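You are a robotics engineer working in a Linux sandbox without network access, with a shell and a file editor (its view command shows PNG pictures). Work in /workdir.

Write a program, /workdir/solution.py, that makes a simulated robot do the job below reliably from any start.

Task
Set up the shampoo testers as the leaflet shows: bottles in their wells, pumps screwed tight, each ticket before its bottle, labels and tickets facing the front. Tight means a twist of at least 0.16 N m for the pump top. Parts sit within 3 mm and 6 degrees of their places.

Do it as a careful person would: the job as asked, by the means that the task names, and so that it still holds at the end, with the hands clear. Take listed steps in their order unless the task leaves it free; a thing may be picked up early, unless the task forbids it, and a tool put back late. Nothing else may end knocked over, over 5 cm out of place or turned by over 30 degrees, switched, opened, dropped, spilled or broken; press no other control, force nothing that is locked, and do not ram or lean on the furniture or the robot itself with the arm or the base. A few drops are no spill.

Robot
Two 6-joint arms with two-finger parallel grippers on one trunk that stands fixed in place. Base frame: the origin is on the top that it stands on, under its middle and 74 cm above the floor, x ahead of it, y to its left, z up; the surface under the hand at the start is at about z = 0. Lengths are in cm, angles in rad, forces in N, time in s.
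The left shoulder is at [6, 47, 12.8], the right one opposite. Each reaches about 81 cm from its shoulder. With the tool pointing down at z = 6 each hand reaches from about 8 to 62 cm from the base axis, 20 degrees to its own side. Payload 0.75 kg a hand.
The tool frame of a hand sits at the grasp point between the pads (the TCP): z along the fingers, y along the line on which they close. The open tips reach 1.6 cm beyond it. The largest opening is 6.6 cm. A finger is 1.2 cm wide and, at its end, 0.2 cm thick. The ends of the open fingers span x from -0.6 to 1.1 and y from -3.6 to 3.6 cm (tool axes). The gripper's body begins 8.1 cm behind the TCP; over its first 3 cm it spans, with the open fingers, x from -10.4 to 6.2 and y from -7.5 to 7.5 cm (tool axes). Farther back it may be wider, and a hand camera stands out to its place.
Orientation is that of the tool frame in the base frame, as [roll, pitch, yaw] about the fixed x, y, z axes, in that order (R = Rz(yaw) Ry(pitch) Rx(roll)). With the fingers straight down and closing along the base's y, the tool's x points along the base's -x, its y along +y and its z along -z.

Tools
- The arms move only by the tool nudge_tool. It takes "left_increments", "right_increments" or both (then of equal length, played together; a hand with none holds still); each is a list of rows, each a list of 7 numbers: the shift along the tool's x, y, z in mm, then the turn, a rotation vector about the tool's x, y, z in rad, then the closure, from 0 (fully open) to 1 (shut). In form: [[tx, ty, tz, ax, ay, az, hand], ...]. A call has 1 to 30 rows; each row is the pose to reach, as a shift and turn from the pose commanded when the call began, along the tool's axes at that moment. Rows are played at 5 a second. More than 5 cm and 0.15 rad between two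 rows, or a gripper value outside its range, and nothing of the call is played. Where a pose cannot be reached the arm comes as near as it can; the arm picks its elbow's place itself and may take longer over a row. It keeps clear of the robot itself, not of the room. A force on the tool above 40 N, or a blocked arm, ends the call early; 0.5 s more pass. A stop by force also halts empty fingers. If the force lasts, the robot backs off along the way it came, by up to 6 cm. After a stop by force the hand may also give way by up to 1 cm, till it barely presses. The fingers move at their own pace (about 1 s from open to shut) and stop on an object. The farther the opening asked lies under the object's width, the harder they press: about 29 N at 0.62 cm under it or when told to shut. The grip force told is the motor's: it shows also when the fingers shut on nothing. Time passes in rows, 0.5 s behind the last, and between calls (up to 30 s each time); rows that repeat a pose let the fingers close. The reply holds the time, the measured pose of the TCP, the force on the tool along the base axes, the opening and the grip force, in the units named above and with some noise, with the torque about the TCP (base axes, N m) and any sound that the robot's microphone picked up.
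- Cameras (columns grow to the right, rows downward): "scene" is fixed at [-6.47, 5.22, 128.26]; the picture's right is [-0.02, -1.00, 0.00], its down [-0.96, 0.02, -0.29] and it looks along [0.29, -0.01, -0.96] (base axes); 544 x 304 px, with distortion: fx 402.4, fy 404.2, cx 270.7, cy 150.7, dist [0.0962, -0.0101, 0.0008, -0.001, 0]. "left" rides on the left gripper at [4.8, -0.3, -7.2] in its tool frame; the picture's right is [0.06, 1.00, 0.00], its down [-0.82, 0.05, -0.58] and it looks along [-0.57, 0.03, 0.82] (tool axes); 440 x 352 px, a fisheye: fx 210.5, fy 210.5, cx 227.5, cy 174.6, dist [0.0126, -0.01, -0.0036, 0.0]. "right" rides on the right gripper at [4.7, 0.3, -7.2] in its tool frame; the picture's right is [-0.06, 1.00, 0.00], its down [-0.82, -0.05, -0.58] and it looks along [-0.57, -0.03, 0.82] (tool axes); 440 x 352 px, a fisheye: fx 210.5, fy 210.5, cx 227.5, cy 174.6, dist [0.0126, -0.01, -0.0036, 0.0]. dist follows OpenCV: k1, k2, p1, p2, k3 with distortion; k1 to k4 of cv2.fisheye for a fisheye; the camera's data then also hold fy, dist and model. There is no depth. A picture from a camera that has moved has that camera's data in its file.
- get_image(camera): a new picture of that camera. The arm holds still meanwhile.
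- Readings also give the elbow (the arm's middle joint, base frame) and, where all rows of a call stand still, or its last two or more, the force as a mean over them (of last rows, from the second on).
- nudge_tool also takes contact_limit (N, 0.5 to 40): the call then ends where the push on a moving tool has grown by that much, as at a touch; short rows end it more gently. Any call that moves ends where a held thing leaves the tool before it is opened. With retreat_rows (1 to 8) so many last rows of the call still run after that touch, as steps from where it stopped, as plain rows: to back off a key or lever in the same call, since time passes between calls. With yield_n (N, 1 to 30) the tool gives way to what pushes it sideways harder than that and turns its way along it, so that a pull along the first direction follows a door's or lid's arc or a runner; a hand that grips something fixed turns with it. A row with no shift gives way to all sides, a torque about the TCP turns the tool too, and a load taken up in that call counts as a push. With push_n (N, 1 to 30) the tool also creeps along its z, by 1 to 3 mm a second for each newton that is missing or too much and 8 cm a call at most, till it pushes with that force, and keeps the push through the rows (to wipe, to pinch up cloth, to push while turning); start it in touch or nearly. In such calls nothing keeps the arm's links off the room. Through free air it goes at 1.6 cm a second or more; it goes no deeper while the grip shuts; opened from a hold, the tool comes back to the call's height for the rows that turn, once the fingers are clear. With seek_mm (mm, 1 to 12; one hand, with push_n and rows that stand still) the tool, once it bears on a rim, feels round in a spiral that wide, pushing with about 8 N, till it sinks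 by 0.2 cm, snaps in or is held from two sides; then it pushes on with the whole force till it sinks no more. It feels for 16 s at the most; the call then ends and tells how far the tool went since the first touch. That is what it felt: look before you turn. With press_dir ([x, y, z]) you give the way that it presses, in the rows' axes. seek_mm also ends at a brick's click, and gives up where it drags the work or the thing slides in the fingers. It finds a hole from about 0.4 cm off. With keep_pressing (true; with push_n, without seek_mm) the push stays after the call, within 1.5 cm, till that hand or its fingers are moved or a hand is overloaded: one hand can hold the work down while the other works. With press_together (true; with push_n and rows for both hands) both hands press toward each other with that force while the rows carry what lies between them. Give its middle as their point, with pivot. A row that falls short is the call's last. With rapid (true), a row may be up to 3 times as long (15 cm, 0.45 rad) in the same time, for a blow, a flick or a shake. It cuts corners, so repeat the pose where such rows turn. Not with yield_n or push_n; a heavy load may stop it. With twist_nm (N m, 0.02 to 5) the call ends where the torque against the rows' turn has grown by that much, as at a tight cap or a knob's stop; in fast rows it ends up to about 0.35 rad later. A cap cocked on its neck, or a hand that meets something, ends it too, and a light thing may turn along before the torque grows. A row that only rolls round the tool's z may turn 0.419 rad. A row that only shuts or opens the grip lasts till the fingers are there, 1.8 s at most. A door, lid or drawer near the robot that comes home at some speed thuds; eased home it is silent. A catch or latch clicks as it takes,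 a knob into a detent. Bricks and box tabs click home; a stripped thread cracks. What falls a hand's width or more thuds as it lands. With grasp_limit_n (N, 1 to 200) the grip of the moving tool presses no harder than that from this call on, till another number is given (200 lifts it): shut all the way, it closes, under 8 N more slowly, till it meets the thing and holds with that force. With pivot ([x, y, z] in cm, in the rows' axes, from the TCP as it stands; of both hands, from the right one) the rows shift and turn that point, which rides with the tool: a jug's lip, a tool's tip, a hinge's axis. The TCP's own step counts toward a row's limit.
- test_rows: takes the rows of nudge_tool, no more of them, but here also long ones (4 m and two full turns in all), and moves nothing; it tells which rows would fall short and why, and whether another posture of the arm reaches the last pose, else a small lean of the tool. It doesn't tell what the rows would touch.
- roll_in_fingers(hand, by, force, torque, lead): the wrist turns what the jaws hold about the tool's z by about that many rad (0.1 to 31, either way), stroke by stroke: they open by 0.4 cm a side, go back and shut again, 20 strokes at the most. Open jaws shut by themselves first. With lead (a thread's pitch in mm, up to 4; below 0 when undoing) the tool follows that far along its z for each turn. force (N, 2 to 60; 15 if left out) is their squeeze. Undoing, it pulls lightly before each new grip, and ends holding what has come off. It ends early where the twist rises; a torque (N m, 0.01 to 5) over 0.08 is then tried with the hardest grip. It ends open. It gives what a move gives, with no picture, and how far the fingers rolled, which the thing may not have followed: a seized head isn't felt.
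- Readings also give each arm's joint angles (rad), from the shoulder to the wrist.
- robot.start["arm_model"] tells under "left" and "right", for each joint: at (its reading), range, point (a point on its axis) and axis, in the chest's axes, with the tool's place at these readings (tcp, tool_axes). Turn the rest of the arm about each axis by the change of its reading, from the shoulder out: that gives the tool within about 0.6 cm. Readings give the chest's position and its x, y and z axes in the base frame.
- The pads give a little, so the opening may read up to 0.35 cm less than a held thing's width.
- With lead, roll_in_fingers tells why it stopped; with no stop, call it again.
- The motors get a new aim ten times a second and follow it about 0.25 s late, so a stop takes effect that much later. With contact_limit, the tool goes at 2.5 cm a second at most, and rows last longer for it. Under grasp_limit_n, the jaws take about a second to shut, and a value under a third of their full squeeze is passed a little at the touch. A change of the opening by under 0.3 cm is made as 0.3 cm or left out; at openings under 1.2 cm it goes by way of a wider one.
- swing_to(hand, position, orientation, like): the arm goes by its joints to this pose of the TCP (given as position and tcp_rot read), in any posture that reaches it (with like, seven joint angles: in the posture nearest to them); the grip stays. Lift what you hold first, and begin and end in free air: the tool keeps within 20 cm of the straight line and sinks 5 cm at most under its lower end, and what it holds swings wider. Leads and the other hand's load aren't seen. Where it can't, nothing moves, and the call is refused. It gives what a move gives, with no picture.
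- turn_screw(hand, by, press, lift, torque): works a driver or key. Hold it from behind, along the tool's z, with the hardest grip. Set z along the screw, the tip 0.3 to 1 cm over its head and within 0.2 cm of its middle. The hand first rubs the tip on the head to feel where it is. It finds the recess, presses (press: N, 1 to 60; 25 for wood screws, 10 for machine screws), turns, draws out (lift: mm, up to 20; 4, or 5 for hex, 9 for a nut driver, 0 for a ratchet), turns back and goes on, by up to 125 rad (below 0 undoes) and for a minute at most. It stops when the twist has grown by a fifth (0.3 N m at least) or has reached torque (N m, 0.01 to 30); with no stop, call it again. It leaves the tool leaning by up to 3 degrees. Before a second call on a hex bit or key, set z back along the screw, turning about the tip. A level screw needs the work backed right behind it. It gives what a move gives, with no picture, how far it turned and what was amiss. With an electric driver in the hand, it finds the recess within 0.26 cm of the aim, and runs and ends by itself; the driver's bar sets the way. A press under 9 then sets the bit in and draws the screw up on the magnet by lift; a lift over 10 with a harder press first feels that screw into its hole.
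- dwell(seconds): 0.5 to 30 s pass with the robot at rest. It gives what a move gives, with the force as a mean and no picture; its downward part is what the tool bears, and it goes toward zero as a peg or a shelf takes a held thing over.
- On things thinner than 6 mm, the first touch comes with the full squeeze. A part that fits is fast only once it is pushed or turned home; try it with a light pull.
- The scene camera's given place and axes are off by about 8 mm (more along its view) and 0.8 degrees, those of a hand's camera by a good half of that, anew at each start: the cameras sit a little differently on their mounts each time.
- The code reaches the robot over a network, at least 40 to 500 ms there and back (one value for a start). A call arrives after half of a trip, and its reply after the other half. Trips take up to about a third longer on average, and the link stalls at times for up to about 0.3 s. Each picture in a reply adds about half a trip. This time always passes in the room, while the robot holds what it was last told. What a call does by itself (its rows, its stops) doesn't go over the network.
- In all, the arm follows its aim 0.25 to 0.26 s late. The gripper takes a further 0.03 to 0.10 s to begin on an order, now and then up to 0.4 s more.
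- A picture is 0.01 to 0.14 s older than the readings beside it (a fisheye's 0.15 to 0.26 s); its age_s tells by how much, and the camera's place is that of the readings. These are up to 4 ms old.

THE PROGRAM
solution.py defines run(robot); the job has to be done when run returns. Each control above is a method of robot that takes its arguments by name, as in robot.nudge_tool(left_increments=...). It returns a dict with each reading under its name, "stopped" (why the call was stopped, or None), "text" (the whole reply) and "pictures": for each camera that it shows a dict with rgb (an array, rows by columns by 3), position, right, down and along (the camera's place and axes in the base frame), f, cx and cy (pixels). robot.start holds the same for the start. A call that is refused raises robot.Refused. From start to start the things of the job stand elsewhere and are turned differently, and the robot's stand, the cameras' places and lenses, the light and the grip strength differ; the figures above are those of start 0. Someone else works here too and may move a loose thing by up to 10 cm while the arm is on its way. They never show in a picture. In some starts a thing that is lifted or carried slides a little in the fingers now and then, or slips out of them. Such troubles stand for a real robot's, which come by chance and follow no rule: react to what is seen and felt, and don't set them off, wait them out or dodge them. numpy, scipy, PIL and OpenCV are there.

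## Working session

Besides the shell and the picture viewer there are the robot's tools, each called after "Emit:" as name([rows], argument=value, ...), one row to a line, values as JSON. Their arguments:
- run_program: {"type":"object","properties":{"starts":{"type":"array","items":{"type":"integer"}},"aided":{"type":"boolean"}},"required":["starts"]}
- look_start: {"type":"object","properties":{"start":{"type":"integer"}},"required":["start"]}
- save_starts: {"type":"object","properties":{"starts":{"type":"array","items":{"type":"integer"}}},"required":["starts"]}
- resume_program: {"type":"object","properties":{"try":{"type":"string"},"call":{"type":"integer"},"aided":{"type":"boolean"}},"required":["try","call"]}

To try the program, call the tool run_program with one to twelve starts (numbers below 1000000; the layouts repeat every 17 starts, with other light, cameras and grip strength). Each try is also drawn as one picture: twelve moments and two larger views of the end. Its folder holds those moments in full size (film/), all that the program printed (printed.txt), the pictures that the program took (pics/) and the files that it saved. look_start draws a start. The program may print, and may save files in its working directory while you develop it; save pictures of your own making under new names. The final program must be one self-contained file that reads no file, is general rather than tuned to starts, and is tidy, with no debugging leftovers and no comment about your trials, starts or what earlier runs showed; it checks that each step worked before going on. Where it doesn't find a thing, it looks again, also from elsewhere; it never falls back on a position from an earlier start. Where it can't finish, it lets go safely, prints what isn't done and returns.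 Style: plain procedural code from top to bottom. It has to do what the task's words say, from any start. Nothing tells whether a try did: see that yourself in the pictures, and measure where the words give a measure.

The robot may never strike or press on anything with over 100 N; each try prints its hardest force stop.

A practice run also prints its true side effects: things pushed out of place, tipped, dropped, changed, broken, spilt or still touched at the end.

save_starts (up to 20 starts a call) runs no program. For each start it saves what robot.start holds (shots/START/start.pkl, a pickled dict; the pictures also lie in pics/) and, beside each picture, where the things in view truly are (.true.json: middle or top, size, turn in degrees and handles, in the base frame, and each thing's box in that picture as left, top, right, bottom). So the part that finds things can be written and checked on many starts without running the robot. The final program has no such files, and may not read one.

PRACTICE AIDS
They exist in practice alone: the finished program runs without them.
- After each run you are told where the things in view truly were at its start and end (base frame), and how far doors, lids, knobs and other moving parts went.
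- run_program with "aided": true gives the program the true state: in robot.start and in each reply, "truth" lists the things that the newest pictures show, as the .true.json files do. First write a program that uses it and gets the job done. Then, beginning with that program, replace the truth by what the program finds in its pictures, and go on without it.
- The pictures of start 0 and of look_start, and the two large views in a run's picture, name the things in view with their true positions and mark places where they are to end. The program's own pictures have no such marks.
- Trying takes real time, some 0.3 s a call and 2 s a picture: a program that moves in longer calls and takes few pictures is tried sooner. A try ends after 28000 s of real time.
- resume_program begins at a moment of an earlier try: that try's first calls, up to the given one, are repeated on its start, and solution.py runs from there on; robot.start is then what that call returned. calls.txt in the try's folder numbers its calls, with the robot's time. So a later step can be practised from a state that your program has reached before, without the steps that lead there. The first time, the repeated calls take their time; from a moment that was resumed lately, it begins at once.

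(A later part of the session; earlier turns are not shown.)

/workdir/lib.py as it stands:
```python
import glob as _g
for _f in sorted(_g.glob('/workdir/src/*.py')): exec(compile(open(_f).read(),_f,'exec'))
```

```bash
cd /workdir && cat src/l_handle.py src/m_screw.py src/z_run.py harness.py
```

```text
# ---------------------------------------------------------------- picking up and putting down

GRIP_FORCE = 20
INSIDE = {'bottle': 1.7, 'ticket': .9, 'pump': 1.2}
GRIP_PLAY = spread(.15, (2, 4, 2))
SEAT_PLAY = {'bottle': spread((.12, .12, .05), (.7, .7, 2.5)), 'pump': spread((.1, .1, .3), (1.5, 1.5, 4)),
             'ticket': spread((.12, .05, .05), (2, .7, 1))}


def grasp_pose(name, plan):
    """The pose of the tool for the planned grasp. A pump's roll plays no part in it."""
    T = place(name)
    if 'pump' in name:
        T = T @ pose(rz(pump_roll(T) - pump_roll(plan['start'])))
    return T @ plan['grasp']['T']


def back_off(robot, side, distance=APPROACH):
    slide(robot, side, place(side) @ shift(z=-distance))


def let_go(robot, side, opening):
    """Opens the fingers and draws the hand back. What it held has to be looked for again."""
    name = load_of(side)
    relax(robot, side)
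    set_opening(robot, side, opening)
    if name:
        lose(name)
    back_off(robot, side)


def pick_up(robot, name, plan):
    """Tells whether the thing is now in the hand and lifted."""
    side, grasp = plan['side'], plan['grasp']
    planned = grasp_pose(name, plan)
    set_opening(robot, side, grasp['opening'])
    if not travel(robot, side, planned @ shift(z=-APPROACH)):
        return False
    for back, tolerance in ((2.6, .3), (0, .16)):
        if not look(robot, side, [name])['found'] and back:
            lose(name)
            return False
        distance, angle = apart(planned, grasp_pose(name, plan))
        if (distance > 1 or angle > .2
                or not reach(robot, side, grasp_pose(name, plan) @ shift(z=-back), tolerance)):
            slide(robot, side, planned @ shift(z=-APPROACH))
            return False
    opening = set_opening(robot, side, 0, grasp_limit_n=GRIP_FORCE)[side + '_opening']
    if abs(opening - grasp['width']) > .5:
        let_go(robot, side, grasp['opening'])
        lose(name)
        return False
    A = adjoint(inv(relative(name, side)))
    attach(name, side, A @ GRIP_PLAY @ A.T)
    low = place(side)
    slide(robot, side, shift(z=LIFT[family(name)]) @ low)
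    if is_held(side, plan) and look(robot, side, [name], .4)['found']:
        return True
    if is_held(side, plan):
        slide(robot, side, low, 1)
    let_go(robot, side, grasp['opening'])
    return False


def is_held(side, plan):
    return nodes[side + ' arm']['opening'] > max(plan['grasp']['width'] - .9, .06)


def tool_over(name, plan, height):
    """The pose of the tool that holds the thing this high over its next place."""
    T = place(plan['support']) @ plan['to']
    if 'pump' in name:
        T = T @ pose(rz(yaw_of(plan['grasp']['T'] @ nodes[name]['T'])))
    return shift(z=height) @ T @ inv(nodes[name]['T'])


def height_over(name, plan):
    return (place(name) - place(plan['support']) @ plan['to'])[2, 3]


def line_up(robot, name, plan, height):
    """Corrects the pose of the held thing over its place by sight."""
    side, names = plan['side'], [name] + [plan['support']] * bool(plan['support'])
    for _ in range(2):
        loosen(name, spread(.05, 1))
        look(robot, side, names, .4)
        reach(robot, side, tool_over(name, plan, height), .1)


def lower(robot, name, plan, height):
    """Lowers the held thing, aiming a little deeper. Tells whether it has come down that far."""
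    slide(robot, plan['side'], tool_over(name, plan, height - .4), .7)
    return height_over(name, plan) < height + .45


def feel_in(robot, side):
    """Lets the held thing feel for its hole while pressing lightly downwards."""
    relax(robot, side)
    down = place(side)[:3, :3].T @ [0, 0, -1]
    send(robot, side, [hands[side]['command']] * 3, push_n=6, seek_mm=3, press_dir=down.tolist())
    get_in_step(robot, side)


def insert(robot, name, plan):
    """Brings the held thing from above into its well, slot or bottle. Tells whether it is in."""
    side, kind = plan['side'], family(name)
    for attempt in range(3):
        line_up(robot, name, plan, ENTRY[kind] - .4)
        if kind == 'pump' and lower(robot, name, plan, 3.4):
            line_up(robot, name, plan, 3)
        if not is_held(side, plan):
            break
        if height_over(name, plan) < 4.5:
            if not lower(robot, name, plan, INSIDE[kind]) and attempt:
                feel_in(robot, side)
            if height_over(name, plan) < INSIDE[kind] + .45:
                return True
        slide(robot, side, tool_over(name, plan, ENTRY[kind]), 1)
    return False


def put_down(robot, name, plan):
    """Carries the held thing to its next place and lets go. Tells whether that went through."""
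    side, kind, support = plan['side'], family(name), plan['support']
    upright = kind == 'bottle' and place(name)[2, 2] > .9
    above = tool_over(name, plan, (ENTRY if support else LIFT)[kind])
    if not travel(robot, side, above, upright=upright) or not is_held(side, plan):
        return False
    if not support:
        line_up(robot, name, plan, LIFT[kind] - .4)
    elif not insert(robot, name, plan):
        return False
    lower(robot, name, plan, 0)
    relax(robot, side)
    set_opening(robot, side, plan['grasp']['opening'])
    if support:
        seat(name, support, plan['to'])
    else:
        attach(name, None, spread(.15, 2))
    back_off(robot, side)
    if not look(robot, side, [name], .45)['found']:
        lose(name)
    return True


def seat(name, support, T):
    """From now on the thing is believed to sit there, with the play that it has."""
    if 'pump' in name:
        T = flat_pose(0, 0, yaw_of(relative(name, support)), T[2, 3] + .25)
        nodes[name].update(screwed=0, tight=False)
    add_node(name, T, SEAT_PLAY[family(name)], support, nodes[name]['kind'])


def is_in_place(name, support, goal):
    if not is_known(name) or nodes[name]['parent'] != support:
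        return False
    T = relative(name, support)
    if 'pump' in name:
        return norm(T[:2, 3]) < .5 and T[2, 3] < goal[2, 3] + 1 and T[2, 2] > .97
    distance, angle = apart(T, goal)
    return distance < .5 and angle < rad(8)


def move(robot, name, plan):
    """One planned move. If the thing cannot be put down as planned, it goes back."""
    back = dict(plan, support=nodes[name]['parent'], to=nodes[name]['T'])
    if pick_up(robot, name, plan) and not put_down(robot, name, plan):
        if not is_held(plan['side'], plan) or not put_down(robot, name, back):
            let_go(robot, plan['side'], plan['grasp']['opening'])


def put_in_place(robot, name, support, goals):
    """Brings a thing to one of the goals, given in the frame of its support."""
    for _ in range(10):
        if not locate(robot, name):
            return False
        if is_in_place(name, support, goals[0]):
            return True
        plan = plan_move(name, [place(support) @ goal for goal in goals])
        if plan is None:
            return False
        under = support if plan['final'] else 'rest' if 'ticket' in name else None
        plan.update(start=place(name), support=under, to=inv(place(under)) @ plan['to'])
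        move(robot, name, plan)
    return is_in_place(name, support, goals[0])


# ---------------------------------------------------------------- screwing the pumps on
# The fingers take the collar from above, with the nozzle between them. Turns count clockwise.

SEATED, THREAD = 9.8, 4 * np.pi
COLLAR_GRIP, OVER_NOZZLE, SCREW_OPENING = 2.1, 3.8, 4.8
ROLL_RANGE, LONGEST_ROLL, BENT_ELBOW = 2.65, 3.3, .56
BINDING, TIGHT = .13, .22


def over_pump(side, pump, height, roll):
    """The tool on the pump's axis with this roll of the wrist; it leans if it has to."""
    point = place(pump)[:3, 3] + [0, 0, COLLAR_GRIP + height]
    axis = unit(np.cross([0, 0, 1], SHOULDER[side] - point))
    for lean in rad(np.arange(0, 18, .25)):
        q = joints_for(side, pose(turn(lean * axis) @ DOWN, point))
        if q[2] > BENT_ELBOW:
            break
    q[5] = MIRROR[side] * roll
    return forward(side, q) @ nodes[side]['T']


def roll_of(side):
    return MIRROR[side] * true_joints(side)[5]


def grip_roll(side, pump):
    """The roll that has the nozzle between the fingers and leaves the most room to turn."""
    x, y = (inv(over_pump(side, pump, 0, 0)) @ place(pump))[:2, 1]
    return max((np.arctan2(y, x) + ROLL_RANGE + .15) % np.pi - .15, 0) - ROLL_RANGE


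def turn_pump(pump, angle):
    turn_node(pump, -angle, 'pump')
    nodes[pump]['screwed'] += angle


def see_nozzle(robot, side, pump):
    """From straight above, the nozzle shows white on the dark stand. Tells whether it did."""
    poses = sorted(viewpoints(side, apply(place(pump), [0, 0, 3]), 18, 6),
                   key=lambda T: norm(inverse(side, T) - true_joints(side)))
    if not any(travel(robot, side, T) for T in poses[:4]):
        return False
    nodes[pump]['kind'] = 'pump axis'
    view = look(robot, side, [nodes[pump]['parent'], pump], .45)
    angles = rad(np.arange(-180, 180, 3))
    nozzle = apply(front_face(0), patch_of((-.25, .25), 3.1, (1.9, 2.6)))
    rays = np.array([apply(place(pump) @ pose(rz(-a)), nozzle) for a in angles])
    white = sample(view['image'].min(2), pixels(view, rays)).mean(1)
    best = angles[white.argmax()]
    elsewhere = white[abs(wrap(angles - best)) > .5].max()
    belief['nz'] = (white.max(), elsewhere, np.degrees(best))
    seen = len(view['found']) == 2 and white.max() > 1.3 * elsewhere
    turn_pump(pump, best * seen)
    return seen


def grip_collar(robot, side, pump):
    """Tells whether the fingers have come down round the pump and hold its collar."""
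    roll = grip_roll(side, pump)
    if not travel(robot, side, over_pump(side, pump, OVER_NOZZLE, roll)):
        return False
    look(robot, side, [nodes[pump]['parent'], pump], .45)
    if all(reach(robot, side, over_pump(side, pump, height, roll), tolerance)
           for height, tolerance in ((OVER_NOZZLE - .6, .4), (0, .18))):
        reply = set_opening(robot, side, 0, grasp_limit_n=200)
        if abs(reply[side + '_opening'] - 2 * COLLAR_RADIUS) < .35:
            return True
    leave_collar(robot, side, pump)
    return False


def leave_collar(robot, side, pump):
    relax(robot, side)
    set_opening(robot, side, SCREW_OPENING)
    loosen(pump, spread((.05, .05, .2), 1))
    loosen(nodes[pump]['parent'], spread((.1, .1, FIXED), (.5, .5, 3)))
    slide(robot, side, over_pump(side, pump, OVER_NOZZLE, roll_of(side)))


def roll_hand(robot, side, angle, speed, twist):
    """Turns the hand about its own axis, bearing down a little. Tells whether the twist rose."""
    T = forward(side, true_joints(side))
    path = [inverse(side, shift(z=-.1 * a) @ T @ pose(rz(a))) for a in np.linspace(0, angle, 12)]
    return bool(play(robot, side, path, speed, driven=0, twist_nm=twist)['stopped'])


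def screw(robot, side, pump):
    """One stroke: briskly till the thread binds, then slowly. Tells whether it ended tight."""
    start = roll_of(side)
    tight = (roll_hand(robot, side, min(ROLL_RANGE - .2 - start, LONGEST_ROLL), 4.2, BINDING)
             and roll_hand(robot, side, np.clip(ROLL_RANGE - roll_of(side), 0, 1.2), 1.5, TIGHT)
             and nodes[pump]['screwed'] + roll_of(side) - start > THREAD - 1.5)
    if tight:
        roll_hand(robot, side, min(ROLL_RANGE + .1 - roll_of(side), .25), .8, 1.5 * TIGHT)
    turn_pump(pump, roll_of(side) - start)
    return tight


def square_up(robot, side, pump):
    """Screwing turns the bottle in its well; it is turned back by the pump, which takes no force."""
    bottle = nodes[pump]['parent']
    for _ in range(3):
        loosen(bottle, spread((.05, .05, FIXED), (.5, .5, 3)))
        look(robot, side, [bottle], .45)
        askew = yaw_of(nodes[bottle]['T'])
        if abs(askew) < rad(1.2):
            break
        roll_hand(robot, side, np.clip(askew, -.12, .12), .8, BINDING)
        turn_node(bottle, -np.clip(askew, -.12, .12), bottle)


def tighten(robot, pump):
    """Screws a seated pump tight and leaves its bottle square. Tells whether both are so."""
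    side = min(MIRROR, key=lambda s: norm(SHOULDER[s] - place(pump)[:3, 3]))
    node, misses = nodes[pump], 0
    set_opening(robot, side, SCREW_OPENING)
    for _ in range(14):
        if not see_nozzle(robot, side, pump):
            misses += 1
            if misses == 3:
                break
        elif node['tight'] and abs(yaw_of(nodes[node['parent']]['T'])) < rad(3):
            return True
        elif grip_collar(robot, side, pump):
            node['tight'] = node['tight'] or screw(robot, side, pump)
            if node['tight']:
                square_up(robot, side, pump)
            leave_collar(robot, side, pump)
    return False


# ---------------------------------------------------------------- the job

def do_steps(robot, order):
    """Works through the leaflet's steps. Returns the first that could not be done, or None."""
    columns = {hue: (k - 1) * WELL_PITCH for k, hue in enumerate(order)}
    for hue, x in columns.items():
        if not put_in_place(robot, hue + ' bottle', 'stand', [shift(x, WELL_Y, WELL_FLOOR)]):
            return f'putting the {hue} bottle into its well'
    for hue, pump in zip(order, PUMPS):
        if not put_in_place(robot, pump, hue + ' bottle', turned(shift(z=SEATED), 15)):
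            return f'putting a pump on the {hue} bottle'
        if not tighten(robot, pump):
            return f'screwing the pump of the {hue} bottle tight'
    for hue, x in columns.items():
        if not put_in_place(robot, hue + ' ticket', 'stand', [shift(x, SLOT_Y, SLOT_FLOOR)]):
            return f'putting the {hue} ticket into its slot'
    return None


def run(robot):
    begin_belief(robot.start)
    begin_hands(robot.start)
    belief['clutter'] = UNSEEN_ROOM
    for side in MIRROR:
        get_in_step(robot, side)
        park(robot, side)
    order = explore(robot)
    undone = do_steps(robot, order) if order else 'finding the stand and reading the leaflet'
    for side in MIRROR:
        park(robot, side)
    print(f'Not done: {undone}, and all later steps.' if undone else 'The testers are set up.')
"""dev only: tracing, view log, checkpoints round the clean sources"""
import lib, pickle, time, functools, traceback
from lib import *
from dbg import truth_kind
np.set_printoptions(linewidth=200,suppress=True,precision=2)
LOG=[]; SETTLES=[]; S=dict(depth=0,robot=None)
class Counter:
    def __init__(s,robot,n=0): s.r=robot; s.n=n; s.start=robot.start; s.Refused=robot.Refused; s.truth={}; S['robot']=s
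    def __getattr__(s,k):
        f=getattr(s.r,k)
        def g(**kw):
            out=f(**kw); s.n+=1
            if out.get('truth'): s.truth=out['truth']
            if out.get('stopped') and 'torque grew' not in out['stopped']: say('STOP',k,out['stopped'])
            for l in out['text'].split('\n'):
                if 'sound' in l or 'heard' in l or 'seek' in l or 'felt' in l: say('TEXT',l)
            return out
        return g
def say(*a): print(f"{S['robot'].n:4d} {belief.get('reply',{}).get('clock',0):5.0f} "+' '*S['depth'],*a,flush=True)
def brief(x):
    if isinstance(x,str): return x
    if isinstance(x,(bool,np.bool_)) or x is None: return str(x)
    if isinstance(x,(float,np.floating,int)): return f'{x:.2f}'
    if isinstance(x,tuple) and all(isinstance(y,str) for y in x): return str(x)
    if isinstance(x,dict) and 'grasp' in x:
        G=x['grasp']['T']; return f"<{x['side']} tilt{np.degrees(np.arccos(-G[2,2])):.0f} w{x['grasp']['width']:.1f} c{x['cost']:.1f} {'final' if x['final'] else x['to'][:2,3]}>"
    return ''
def trace(name,before=True,args=True):
    f=getattr(lib,name)
    @functools.wraps(f)
    def g(*a,**k):
        text=name+' '+' '.join(filter(None,map(brief,a if args else a[:2])))
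        if before: say(text); S['depth']+=1
        t=time.process_time()
        try: r=f(*a,**k)
        finally:
            if before: S['depth']-=1
        t=time.process_time()-t
        if not before or r is False or r is None and name=='plan_move': say(text if not before else name,'->',brief(r),f'({t:.0f}s)' if t>3 and not before else '')
        return r
    setattr(lib,name,g)
def true_rel(name,to='stand'):
    T={}
    for t in S['robot'].truth or []:
        k=truth_kind(t)
        if k and k!='pump': R=rz(rad(t['yaw'])); T[k]=(pose(R,t['centre']),t['tilt'],t['foot_top_z'])
    if name in T and to in T:
        X=inv(T[to][0])@T[name][0]; return f"true[{X[0,3]:.2f} {X[1,3]:.2f} foot{T[name][2][0]} yaw{np.degrees(yaw_of(X)):.0f} tilt{T[name][1]}]"
    return ''
_track=lib.track
def track_(view,name,*a,**k):
    before=relative(name,nodes[name]['parent']); fit=_track(view,name,*a,**k); d=pose_step(inv(before)@relative(name,nodes[name]['parent']))
    view.setdefault('log',[]).append(f"{name[:8]}:{fit['quality']*100:.0f}/{fit['amount']:.0f}"+('' if fit['good'] else '!')+(f"~{norm(d[:3]):.1f},{np.degrees(norm(d[3:])):.0f}" if norm(d[:3])>.15 or norm(d[3:])>.04 else ''))
    return fit
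lib.track=track_
_look=lib.look
def look_(robot,side,names,*a,**k):
    v=_look(robot,side,names,*a,**k); LOG.append(dict(h=side,pic={k:v[k] for k in('rgb','f','fy','cx','cy','dist','model')},pose=v['pose'],tag=str(robot.n),objs=surroundings(),mask=v['mask']))
    n=names[0] if names else None; extra=''
    if n and is_known(n) and nodes[n]['parent'] not in (None,'rest'):
        to=nodes[n]['parent'] if 'pump' in n and 'bottle' in nodes[n]['parent'] else 'stand'; X=relative(n,to)
        if norm(X[:2,3])<16: extra=f"est[{X[0,3]:.2f} {X[1,3]:.2f} {X[2,3]:.2f} yaw{np.degrees(yaw_of(X)):.0f} tilt{np.degrees(np.arccos(min(X[2,2],1))):.0f}] "+true_rel(n)
    say(f'look#{len(LOG)-1}',*v.get('log',[]),extra); return v
lib.look=look_
_settle=lib.settle
def settle_(robot,side,T,*a,**k):
    n=robot.n; e=_settle(robot,side,T,*a,**k); SETTLES.append((e,robot.n-n,true_joints(side)[2]))
    if e>.25: say(f'settle {e:.2f}',pose_step(inv(T)@place(side))[:3])
    return e
lib.settle=settle_
def st(side,tag=''):
    r=belief['reply']; say(tag,'p',place(side)[:3,3],'F',np.array(r[side+'_force']),'M',np.array(r[side+'_wrist_torque']),'open',r[side+'_opening'],'g',r[side+'_gripper_force'])
def checkpoint(tag,**extra):
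    pickle.dump((S['robot'].n,nodes,belief,hands,extra),open(f'cp_{tag}.pkl','wb')); say('checkpoint',tag)
def restore(robot,path):
    n,a,b,c,extra=pickle.load(open(path,'rb')); nodes.clear(); nodes.update(a); belief.clear(); belief.update(b); hands.clear(); hands.update(c); [h.setdefault('friction',FRICTION) for h in hands.values()]; robot.n=n; return extra
MOVES=[]
_send=lib.send
def send_(robot,side,commands,**o):
    import inspect
    e=dict(n=robot.n,side=side,before=nodes[side+' arm']['read'].copy(),last=inverse(side,hands[side]['command']),cmd=[inverse(side,T) for T in commands],way=hands[side]['way'].copy(),bias=hands[side]['bias'].copy(),o=o,who=[f.function for f in inspect.stack()[1:5]],load=load_of(side))
    r=_send(robot,side,commands,**o); e.update(after=inverse(side,reading(r,side)),stopped=r['stopped'],F=r[side+'_force'],sag=sag(side,true_joints(side))); MOVES.append(e); return r
lib.send=send_
def save(): A=np.array(SETTLES+[(0,0,0)]); print('settles',len(A),'err pct',np.percentile(A[:,0],[50,75,90,100]),'calls',A[:,1].mean().round(1),{s:(hands[s]['friction']*1000).round() for s in hands}); pickle.dump(LOG,open('log.pkl','wb')); pickle.dump(MOVES,open('moves.pkl','wb'))
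for n in ('explore','pick_up','put_down','put_in_place','study','let_go','feel_in','tighten'):
    if hasattr(lib,n): trace(n)
for n in ('plan_move','lose','find','read_leaflet'): trace(n,False)
for n in ('insert','locate'): pass
_lower=lib.lower
def lower_(robot,name,plan,h):
    r=_lower(robot,name,plan,h); say(f'lower {h} ->',r,f'{height_over(name,plan):.2f}','Fz',belief['reply'][plan['side']+'_force'][2]); return r
lib.lower=lower_
_roll=lib.roll_hand
def roll_(robot,side,angle,speed,twist):
    q=roll_of(side); r=_roll(robot,side,angle,speed,twist); R=belief['reply']; say(f"roll {angle:.2f}@{twist:.2f} did {roll_of(side)-q:.2f} {r} z{place(side)[2,3]:.2f} Mz{R[side+'_wrist_torque'][2]} open{R[side+'_opening']} g{R[side+'_gripper_force']}"); return r
lib.roll_hand=roll_
_sn=lib.see_nozzle
def sn_(robot,side,pump):
    r=_sn(robot,side,pump); T=nodes[pump]['T']; say('see_nozzle',r,np.array(belief.get('nz')),T[:3,3],f'yaw{np.degrees(yaw_of(T)):.0f} sum{nodes[pump]["screwed"]:.1f}',true_pump(pump)); return r
lib.see_nozzle=sn_
def true_pump(name):
    p=place(name)[:3,3]; c=[t for t in S['robot'].truth or [] if truth_kind(t)=='pump' and norm(np.array(t['centre'][:2])-p[:2])<2.5]
    s=[t for t in S['robot'].truth or [] if truth_kind(t)=='stand']
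    return f"true[yaw{(c[0]['yaw']-s[0]['yaw']+180)%360-180:.0f} top{c[0]['foot_top_z'][1]} tilt{c[0]['tilt']}]" if c and s else ''
_go=lib.go_to
def go_(robot,side,T,**k):
    r=_go(robot,side,T,**k)
    e=apart(place(side),T)[0]
    if r and e>.6: say(f'go_to off {e:.2f}',pose_step(inv(T)@place(side))[:3])
    if not r: say('go_to failed',side,T[:3,3],'q',joints_for(side,T))
    return r
lib.go_to=go_

def verdict(robot):
    robot.get_image(camera='scene'); T={}; pumps=[]
    for t in robot.truth or []:
        k=truth_kind(t)
        if k=='pump': pumps.append(t)
        elif k: T[k]=t
    if 'stand' not in T: return
    B=inv(flat_pose(*T['stand']['centre'][:2],rad(T['stand']['yaw']))); ok=True; out=[]
    for k,h in enumerate(('fig','olive','almond')):
        for part,goal in ((' bottle',[(k-1)*9.5,1.75,6.1]),(' ticket',[(k-1)*9.5,-4.65,4.2])):
            t=T.get(h+part)
            if not t: ok=False; out.append(h+part+' unseen'); continue
            d=norm(apply(B,t['centre'])-goal); y=(t['yaw']-T['stand']['yaw']+180)%360-180
            good=d<.33 and abs(y)<5.5 and t['tilt']<5.5; ok&=good; out.append(f"{h[0]}{part[1]} {d:.1f}/{y:.0f}/{t['tilt']}"+'!'*(not good))
        top=[p['foot_top_z'][1] for p in pumps if norm(apply(B,p['centre'])[:2]-[(k-1)*9.5,1.75])<1.3]
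        good=bool(top) and 13.2<top[0]<13.46; ok&=good; out.append(f"{h[0]}p {top[0] if top else None}"+'!'*(not good))
    print('VERDICT','OK' if ok else 'FAIL',f"{belief['reply']['clock']:.0f}s {robot.n} calls",' '.join(out))
def main(robot,f,n=0):
    robot=Counter(robot,n)
    try: f(robot)
    except Exception: traceback.print_exc(file=__import__('sys').stdout)
    try: verdict(robot)
    finally: save(); print('\n'*1500)

def auto_checkpoint(name):
    f=getattr(lib,name)
    def g(robot,*a,**k):
        pickle.dump((robot.n,nodes,belief,hands,{}),open(f'cp_{robot.n}.pkl','wb')); return f(robot,*a,**k)
    setattr(lib,name,g)
for n in ('put_in_place','tighten','move'): auto_checkpoint(n)
def resume(path):
    def f(robot):
        restore(robot,path); say('resumed',lib.do_steps(robot,('fig','olive','almond')))
        for side in MIRROR: park(robot,side)
    return f
```

Emit:
run_program(starts=[34], aided=true)

```text
start 34: the program ran to its end; ended at 1408 s after 763 calls; force stops 0; side effects: none; picture: runs/035_start34/film.png
truly, at the start (base frame, cm): tester stand middle [40.1, -0.7, 1.7], turned -93.0 degrees; wild fig tester middle [33.3, 19.0, 5.3], turned -68.0 degrees; wild fig ticket middle [28.6, -0.1, 3.1], turned -93.0 degrees; olive leaf tester middle [46.2, 30.6, 5.3], turned -146.0 degrees; olive leaf ticket middle [28.2, -7.5, 3.1], turned -93.0 degrees; almond tester middle [23.0, 23.1, 5.3], turned 60.0 degrees; almond ticket middle [29.1, 7.4, 3.1], turned -93.0 degrees; pump top middle [23.0, 3.6, 1.3], turned -50.0 degrees; pump top middle [22.5, -19.7, 1.3], turned -175.0 degrees; pump top middle [29.2, -15.6, 0.8], turned 51.0 degrees; pump holder middle [39.7, -24.3, 4.9], turned -93.0 degrees; ticket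 rest middle [28.6, -0.1, 1.1], turned -93.0 degrees; leaflet middle [61.2, 10.6, 13.3], turned -92.0 degrees; lane divider middle [36.5, 42.0, 5.9], turned 0.0 degrees; divider rest middle [36.5, 42.0, 1.5], turned 0.0 degrees; new bud box middle [28.0, 53.2, 3.8], turned 86.0 degrees
truly, at the end (base frame, cm): tester stand middle [40.1, -0.7, 1.7], turned -93.0 degrees; wild fig tester middle [42.5, 8.6, 6.1], turned -95.0 degrees; wild fig ticket middle [36.1, 9.1, 4.2], turned -94.0 degrees; olive leaf tester middle [41.9, -0.9, 6.1], turned -91.0 degrees; olive leaf ticket middle [35.5, -0.4, 4.2], turned -93.0 degrees; almond tester middle [41.4, -10.3, 6.1], turned -96.0 degrees; almond ticket middle [34.9, -9.9, 4.2], turned -93.0 degrees; pump top middle [41.7, -9.6, 7.6], turned 155.0 degrees; pump top middle [42.7, 9.3, 7.6], turned 167.0 degrees; pump top middle [41.9, -1.6, 7.6], turned -1.0 degrees; new bud box middle [28.0, 53.2, 3.8], turned 86.0 degrees; lane divider middle [36.5, 42.0, 5.9], turned 0.0 degrees; new bud box middle [36.8, 53.2, 3.8], turned -93.0 degrees; divider rest middle [36.5, 42.0, 1.5], turned 0.0 degrees; new bud box middle [45.6, 53.2, 3.8], turned -82.0 degrees; pump holder middle [39.7, -24.3, 4.9], turned -93.0 degrees
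almond t:90/47 
 740  1373    look#117 stand:86/106 almond t:84/38 
 747  1382    look#118 stand:75/123 almond t:71/41 est[-7.43 -11.57 3.41 yaw-2 tilt1] true[-7.51 -11.41 foot3.3 yaw-1 tilt0]
 747  1382   put_down almond ticket <right tilt25 w0.3 c0.4 final>
 750  1389    look#119 almond t:97/41 stand:71/142 est[9.50 -4.56 3.95 yaw0 tilt1] true[9.55 -4.61 foot3.8 yaw-0 tilt1]
 753  1392    look#120 almond t:97/41 stand:70/145 est[9.52 -4.61 3.76 yaw0 tilt0] true[9.56 -4.71 foot3.7 yaw-0 tilt0]
 755  1396    lower 0.9 -> True 0.39 Fz 2.3
 756  1397    lower 0 -> True 0.09 Fz 11.9
 761  1403    look#121 stand:64/181! almond t:98/31 est[9.48 -4.65 1.61 yaw0 tilt0] true[9.46 -4.71 foot1.6 yaw-0 tilt0]
The testers are set up.
VERDICT OK 1408s 763 calls fb 0.2/-2/0 ft 0.2/-1/0 fp 13.4 ob 0.1/2/0 ot 0.1/0/0 op 13.4 ab 0.1/-3/0 at 0.1/0/0 ap 13.4
settles 81 err pct [0.1  0.16 0.2  0.28] calls 1.3 {'left': array([ 8., 13.,  8.,  4.,  2.,  6.]), 'right': array([ 5., 13.,  8.,  2.,  3.,  5.])}
```

View /workdir/runs/035_start34/film.png

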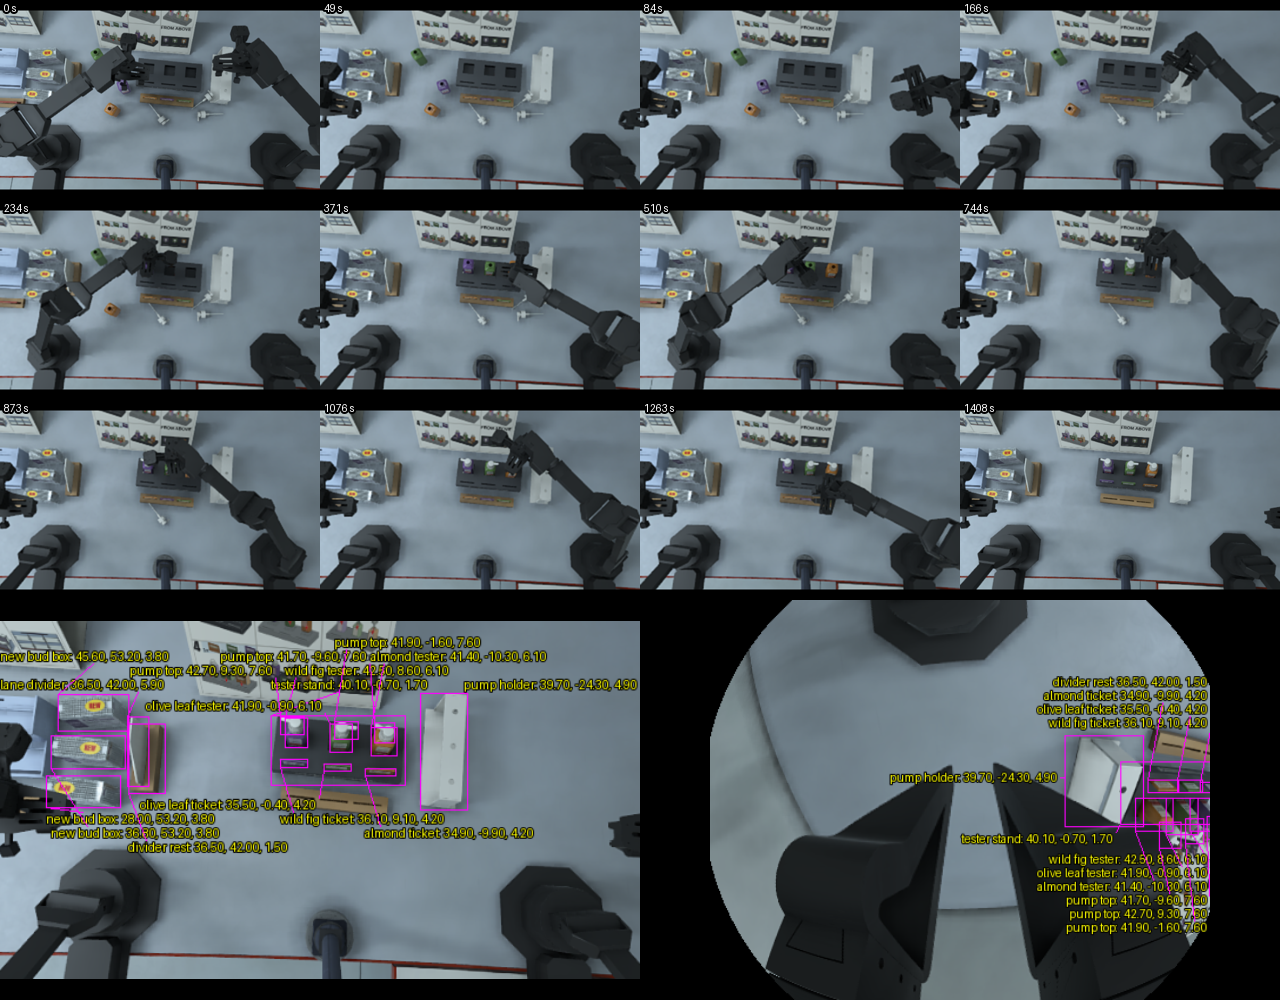

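```bash
cd /workdir && grep -v '^$' runs/035_start34/printed.txt | grep -v 'look#' | cut -c1-170 | head -190
```

```text
   4     8  explore 
  44    91   find stand -> True 
  44    91   find rest -> True 
  44    91   find holder -> True 
  44    91   find leaflet -> True 
  44    91   find fig bottle -> True 
  44    91   find olive bottle -> True 
  44    91   find almond bottle -> True 
  44    91   find fig ticket -> True 
  44    91   find olive ticket -> True 
  44    91   find almond ticket -> True 
  44    91   find pump 1 -> True (10s)
  44    91   read_leaflet  -> ('fig', 'olive', 'almond') 
  44    91   study fig bottle
  44    91   study olive bottle
  47   118   study almond bottle
  47   118   study fig ticket
  47   118   study olive ticket
  47   118   study almond ticket
  47   118   study pump 1
  54   135   study pump 2
  64   167   study pump 3
  70   181  put_in_place fig bottle stand
  70   181   plan_move fig bottle -> <left tilt0 w4.3 c0.0 final> 
  70   181   pick_up fig bottle <left tilt0 w4.3 c0.0 final>
  83   205   put_down fig bottle <left tilt0 w4.3 c0.0 final>
 101   229    lower 1.7 -> True 1.43 Fz 0.6
 102   231    lower 0 -> True 0.19 Fz 10.9
 107   237  put_in_place olive bottle stand
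 107   237   plan_move olive bottle -> <left tilt15 w4.3 c0.1 final> 
 107   237   pick_up olive bottle <left tilt15 w4.3 c0.1 final>
 119   256   put_down olive bottle <left tilt15 w4.3 c0.1 final>
 134   277    lower 1.7 -> True 1.30 Fz -1.5
 135   280    lower 0 -> True 0.17 Fz 7.0
 140   286  put_in_place almond bottle stand
 140   286   plan_move almond bottle -> <left tilt0 w4.3 c1.2 [21. 18.]> 
 140   286   pick_up almond bottle <left tilt0 w4.3 c1.2 [21. 18.]>
 146   300    settle 0.27 [ 0.03 -0.05  0.26]
 157   313   put_down almond bottle <left tilt0 w4.3 c1.2 [21. 18.]>
 168   329    lower 0 -> True 0.18 Fz 16.1
 173   335   plan_move almond bottle -> <right tilt30 w4.3 c0.2 final> 
 173   335   pick_up almond bottle <right tilt30 w4.3 c0.2 final>
 179   350    settle 0.28 [-0.1  -0.1  -0.23]
 191   365   put_down almond bottle <right tilt30 w4.3 c0.2 final>
 209   391    lower 1.7 -> True 1.07 Fz -0.4
 210   393    lower 0 -> True 0.05 Fz 8.0
 215   400  put_in_place pump 1 fig bottle
 215   400   plan_move pump 1 -> <right tilt80 w3.1 c1.4 final> 
 215   400   pick_up pump 1 <right tilt80 w3.1 c1.4 final>
 227   419   put_down pump 1 <right tilt80 w3.1 c1.4 final>
 246   448    lower 3.4 -> True 2.97 Fz 2.3
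 259   464    lower 1.2 -> True 1.10 Fz 1.3
 260   466    lower 0 -> False 0.74 Fz 5.2
 265   472  tighten pump 1
 270   485   see_nozzle True [1.07 0.45 3.  ] [-0.02  0.01  9.9 ] yaw-106 sum0.1 true[yaw-105 top14.0 tilt0]
 277   502   roll 3.30@0.13 did 3.29 False z12.57 Mz0.09 open3.0 g20.9
 283   510   see_nozzle True [ 1.2   0.55 -6.  ] [-0.03  0.06  9.91] yaw72 sum3.2 true[yaw66 top13.8 tilt0]
 292   535   roll 3.30@0.13 did 3.30 False z12.71 Mz0.05 open3.02 g21.3
 298   543   see_nozzle True [ 1.33  0.55 -3.  ] [0.05 0.04 9.88] yaw-117 sum6.5 true[yaw-122 top13.6 tilt0]
 309   570   roll 3.30@0.13 did 3.30 False z12.64 Mz0.08 open3.02 g21.2
 315   578   see_nozzle True [1.16 0.53 0.  ] [0.04 0.06 9.66] yaw55 sum9.8 true[yaw51 top13.5 tilt0]
 324   602   roll 3.30@0.13 did 2.70 True z12.37 Mz0.02 open2.98 g21.1
 326   604   roll 1.20@0.22 did 0.14 True z12.37 Mz0.01 open2.98 g20.9
 327   610   roll 0.25@0.33 did 0.23 False z12.37 Mz0.3 open2.96 g20.9
 330   615   roll -0.10@0.13 did -0.08 False z12.37 Mz-0.06 open2.96 g20.4
 338   625   see_nozzle True [  1.3    0.55 -24.  ] [0.03 0.04 9.45] yaw-98 sum12.4 true[yaw-100 top13.4 tilt0]
 338   625  put_in_place pump 2 olive bottle
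 338   625   plan_move pump 2 -> <right tilt90 w0.9 c4.4 [ 18. -15.]> 
 338   625   pick_up pump 2 <right tilt90 w0.9 c4.4 [ 18. -15.]>
 351   650   put_down pump 2 <right tilt90 w0.9 c4.4 [ 18. -15.]>
 365   673    lower 0 -> True 0.05 Fz 12.5
 370   679   plan_move pump 2 -> <right tilt80 w3.1 c1.5 final> 
 370   679   pick_up pump 2 <right tilt80 w3.1 c1.5 final>
 383   696   put_down pump 2 <right tilt80 w3.1 c1.5 final>
 395   718    lower 3.4 -> True 3.08 Fz 0.4
 404   728    lower 1.2 -> True 0.91 Fz 1.9
 405   730    lower 0 -> False 0.60 Fz 5.8
 410   736  tighten pump 2
 415   746   see_nozzle True [ 1.25  0.64 12.  ] [ 0.03  0.18 10.32] yaw-119 sum0.2 true[yaw-117 top14.7 tilt7]
 420   758   settle 0.26 [0.18 0.14 0.09]
 424   770   roll 2.53@0.13 did 2.52 False z13.38 Mz0.04 open3.0 g21.3
 430   778   see_nozzle True [ 1.22  0.47 12.  ] [-0.07  0.04 10.26] yaw88 sum2.9 true[yaw90 top14.0 tilt0]
 441   803   roll 3.01@0.13 did 1.45 True z13.05 Mz0.02 open3.02 g20.9
 442   810   roll 1.20@0.22 did 1.19 False z13.00 Mz0.11 open3.04 g20.5
 448   818   see_nozzle True [1.29 0.5  0.  ] [0.02 0.02 9.91] yaw-59 sum5.6 true[yaw-61 top13.8 tilt0]
 453   831   settle 0.28 [ 0.16 -0.11  0.2 ]
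 458   843   roll 3.30@0.13 did 2.19 True z13.06 Mz-0.06 open3.04 g21.3
 459   851   roll 1.20@0.22 did 1.19 False z13.09 Mz0.08 open3.04 g21.3
 465   859   see_nozzle True [1.23 0.54 3.  ] [0.03 0.02 9.75] yaw104 sum9.0 true[yaw102 top13.7 tilt0]
 474   883   roll 3.26@0.13 did 3.26 False z12.75 Mz0.08 open3.04 g21.3
 480   891   see_nozzle True [1.28 0.49 0.  ] [0.03 0.02 9.52] yaw-81 sum12.3 true[yaw-86 top13.5 tilt0]
 492   920   roll 3.13@0.13 did 3.09 True z12.67 Mz-0.02 open3.04 g20.8
 493   924   roll 0.23@0.22 did 0.22 False z12.69 Mz0.27 open3.0 g21.0
 499   932   see_nozzle True [  1.22   0.48 -12.  ] [0.06 0.01 9.39] yaw100 sum15.4 true[yaw94 top13.4 tilt0]
 508   951   roll 3.13@0.13 did 0.03 True z12.52 Mz0.05 open3.02 g21.1
 510   954   roll 1.20@0.22 did 0.22 True z12.49 Mz0.0 open2.98 g21.3
 511   959   roll 0.25@0.33 did 0.23 False z12.48 Mz0.34 open2.96 g20.7
 514   964   roll -0.12@0.13 did -0.12 False z12.49 Mz-0.04 open2.96 g21.1
 517   967   roll -0.04@0.13 did -0.03 False z12.48 Mz-0.11 open2.96 g21.1
 525   980   see_nozzle True [  1.19   0.46 -18.  ] [0.04 0.02 9.3 ] yaw91 sum15.6 true[yaw92 top13.4 tilt0]
 525   980  put_in_place pump 3 almond bottle
 525   980   plan_move pump 3 -> <left tilt80 w3.1 c1.3 final> 
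 525   980   pick_up pump 3 <left tilt80 w3.1 c1.3 final>
 532  1000    settle 0.27 [0.11 0.23 0.01]
 541  1010   put_down pump 3 <left tilt80 w3.1 c1.3 final>
 551  1028    settle 0.27 [-0.25 -0.01 -0.06]
 557  1037    lower 3.4 -> True 2.91 Fz 1.6
 567  1049    lower 1.2 -> True 1.10 Fz 1.4
 568  1051    lower 0 -> True 0.04 Fz 1.9
 573  1057  tighten pump 3
 578  1070   see_nozzle True [1.32 0.52 0.  ] [ 0.04 -0.08  9.81] yaw-116 sum0.0 true[yaw-112 top14.0 tilt0]
 586  1093   roll 2.70@0.13 did 2.69 False z12.85 Mz0.03 open3.0 g21.5
 592  1101   see_nozzle True [1.18 0.41 0.  ] [0.02 0.11 9.85] yaw95 sum2.7 true[yaw94 top13.8 tilt0]
 601  1126   roll 3.18@0.13 did 3.18 False z12.65 Mz0.05 open3.0 g21.4
 607  1134   see_nozzle True [ 1.21  0.39 -6.  ] [0.06 0.08 9.83] yaw-80 sum5.8 true[yaw-87 top13.7 tilt0]
 615  1160   roll 3.24@0.13 did 3.24 False z12.72 Mz0.09 open3.02 g21.3
 621  1168   see_nozzle False [1.18 0.43 3.  ] [0.06 0.05 9.75] yaw93 sum9.0 true[yaw88 top13.5 tilt0]
 624  1171   see_nozzle True [1.16 0.42 0.  ] [0.1  0.05 9.73] yaw93 sum9.0 true[yaw88 top13.5 tilt0]
 632  1196   roll 3.11@0.13 did 3.10 False z12.62 Mz0.07 open3.02 g20.7
 638  1204   see_nozzle True [1.2  0.46 9.  ] [ 0.21 -0.06  9.71] yaw-93 sum12.3 true[yaw-89 top13.4 tilt0]
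 648  1224   roll 3.02@0.13 did 0.25 True z12.64 Mz-0.01 open2.98 g21.4
 650  1227   roll 1.20@0.22 did 0.14 True z12.64 Mz-0.01 open2.98 g21.0
 651  1232   roll 0.25@0.33 did 0.23 False z12.62 Mz0.35 open2.94 g20.5
 654  1236   roll -0.09@0.13 did -0.09 False z12.66 Mz-0.02 open2.94 g20.8
 657  1239   roll 0.02@0.13 did 0.02 False z12.69 Mz0.06 open2.94 g20.4
 665  1250   see_nozzle True [  1.22   0.44 -12.  ] [0.29 0.14 9.58] yaw-106 sum12.7 true[yaw-112 top13.4 tilt0]
 665  1250  put_in_place fig ticket stand
 665  1250   plan_move fig ticket -> <right tilt25 w0.3 c0.3 final> 
 665  1250   pick_up fig ticket <right tilt25 w0.3 c0.3 final>
 679  1275   put_down fig ticket <right tilt25 w0.3 c0.3 final>
 689  1291    lower 0.9 -> True 0.83 Fz 1.1
 690  1293    lower 0 -> True 0.11 Fz 6.3
 695  1299  put_in_place olive ticket stand
 695  1299   plan_move olive ticket -> <left tilt25 w0.3 c0.3 final> 
 695  1299   pick_up olive ticket <left tilt25 w0.3 c0.3 final>
 710  1325   put_down olive ticket <left tilt25 w0.3 c0.3 final>
 726  1349    lower 0.9 -> True 0.55 Fz 1.1
 727  1351    lower 0 -> True -0.05 Fz 7.6
 732  1357  put_in_place almond ticket stand
 732  1357   plan_move almond ticket -> <right tilt25 w0.3 c0.4 final> 
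 732  1357   pick_up almond ticket <right tilt25 w0.3 c0.4 final>
 747  1382   put_down almond ticket <right tilt25 w0.3 c0.4 final>
 755  1396    lower 0.9 -> True 0.39 Fz 2.3
 756  1397    lower 0 -> True 0.09 Fz 11.9
The testers are set up.
VERDICT OK 1408s 763 calls fb 0.2/-2/0 ft 0.2/-1/0 fp 13.4 ob 0.1/2/0 ot 0.1/0/0 op 13.4 ab 0.1/-3/0 at 0.1/0/0 ap 13.4
settles 81 err pct [0.1  0.16 0.2  0.28] calls 1.3 {'left': array([ 8., 13.,  8.,  4.,  2.,  6.]), 'right': array([ 5., 13.,  8.,  2.,  3.,  5.])}
```

```bash
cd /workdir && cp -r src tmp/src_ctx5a
```

```text
(no output)
```

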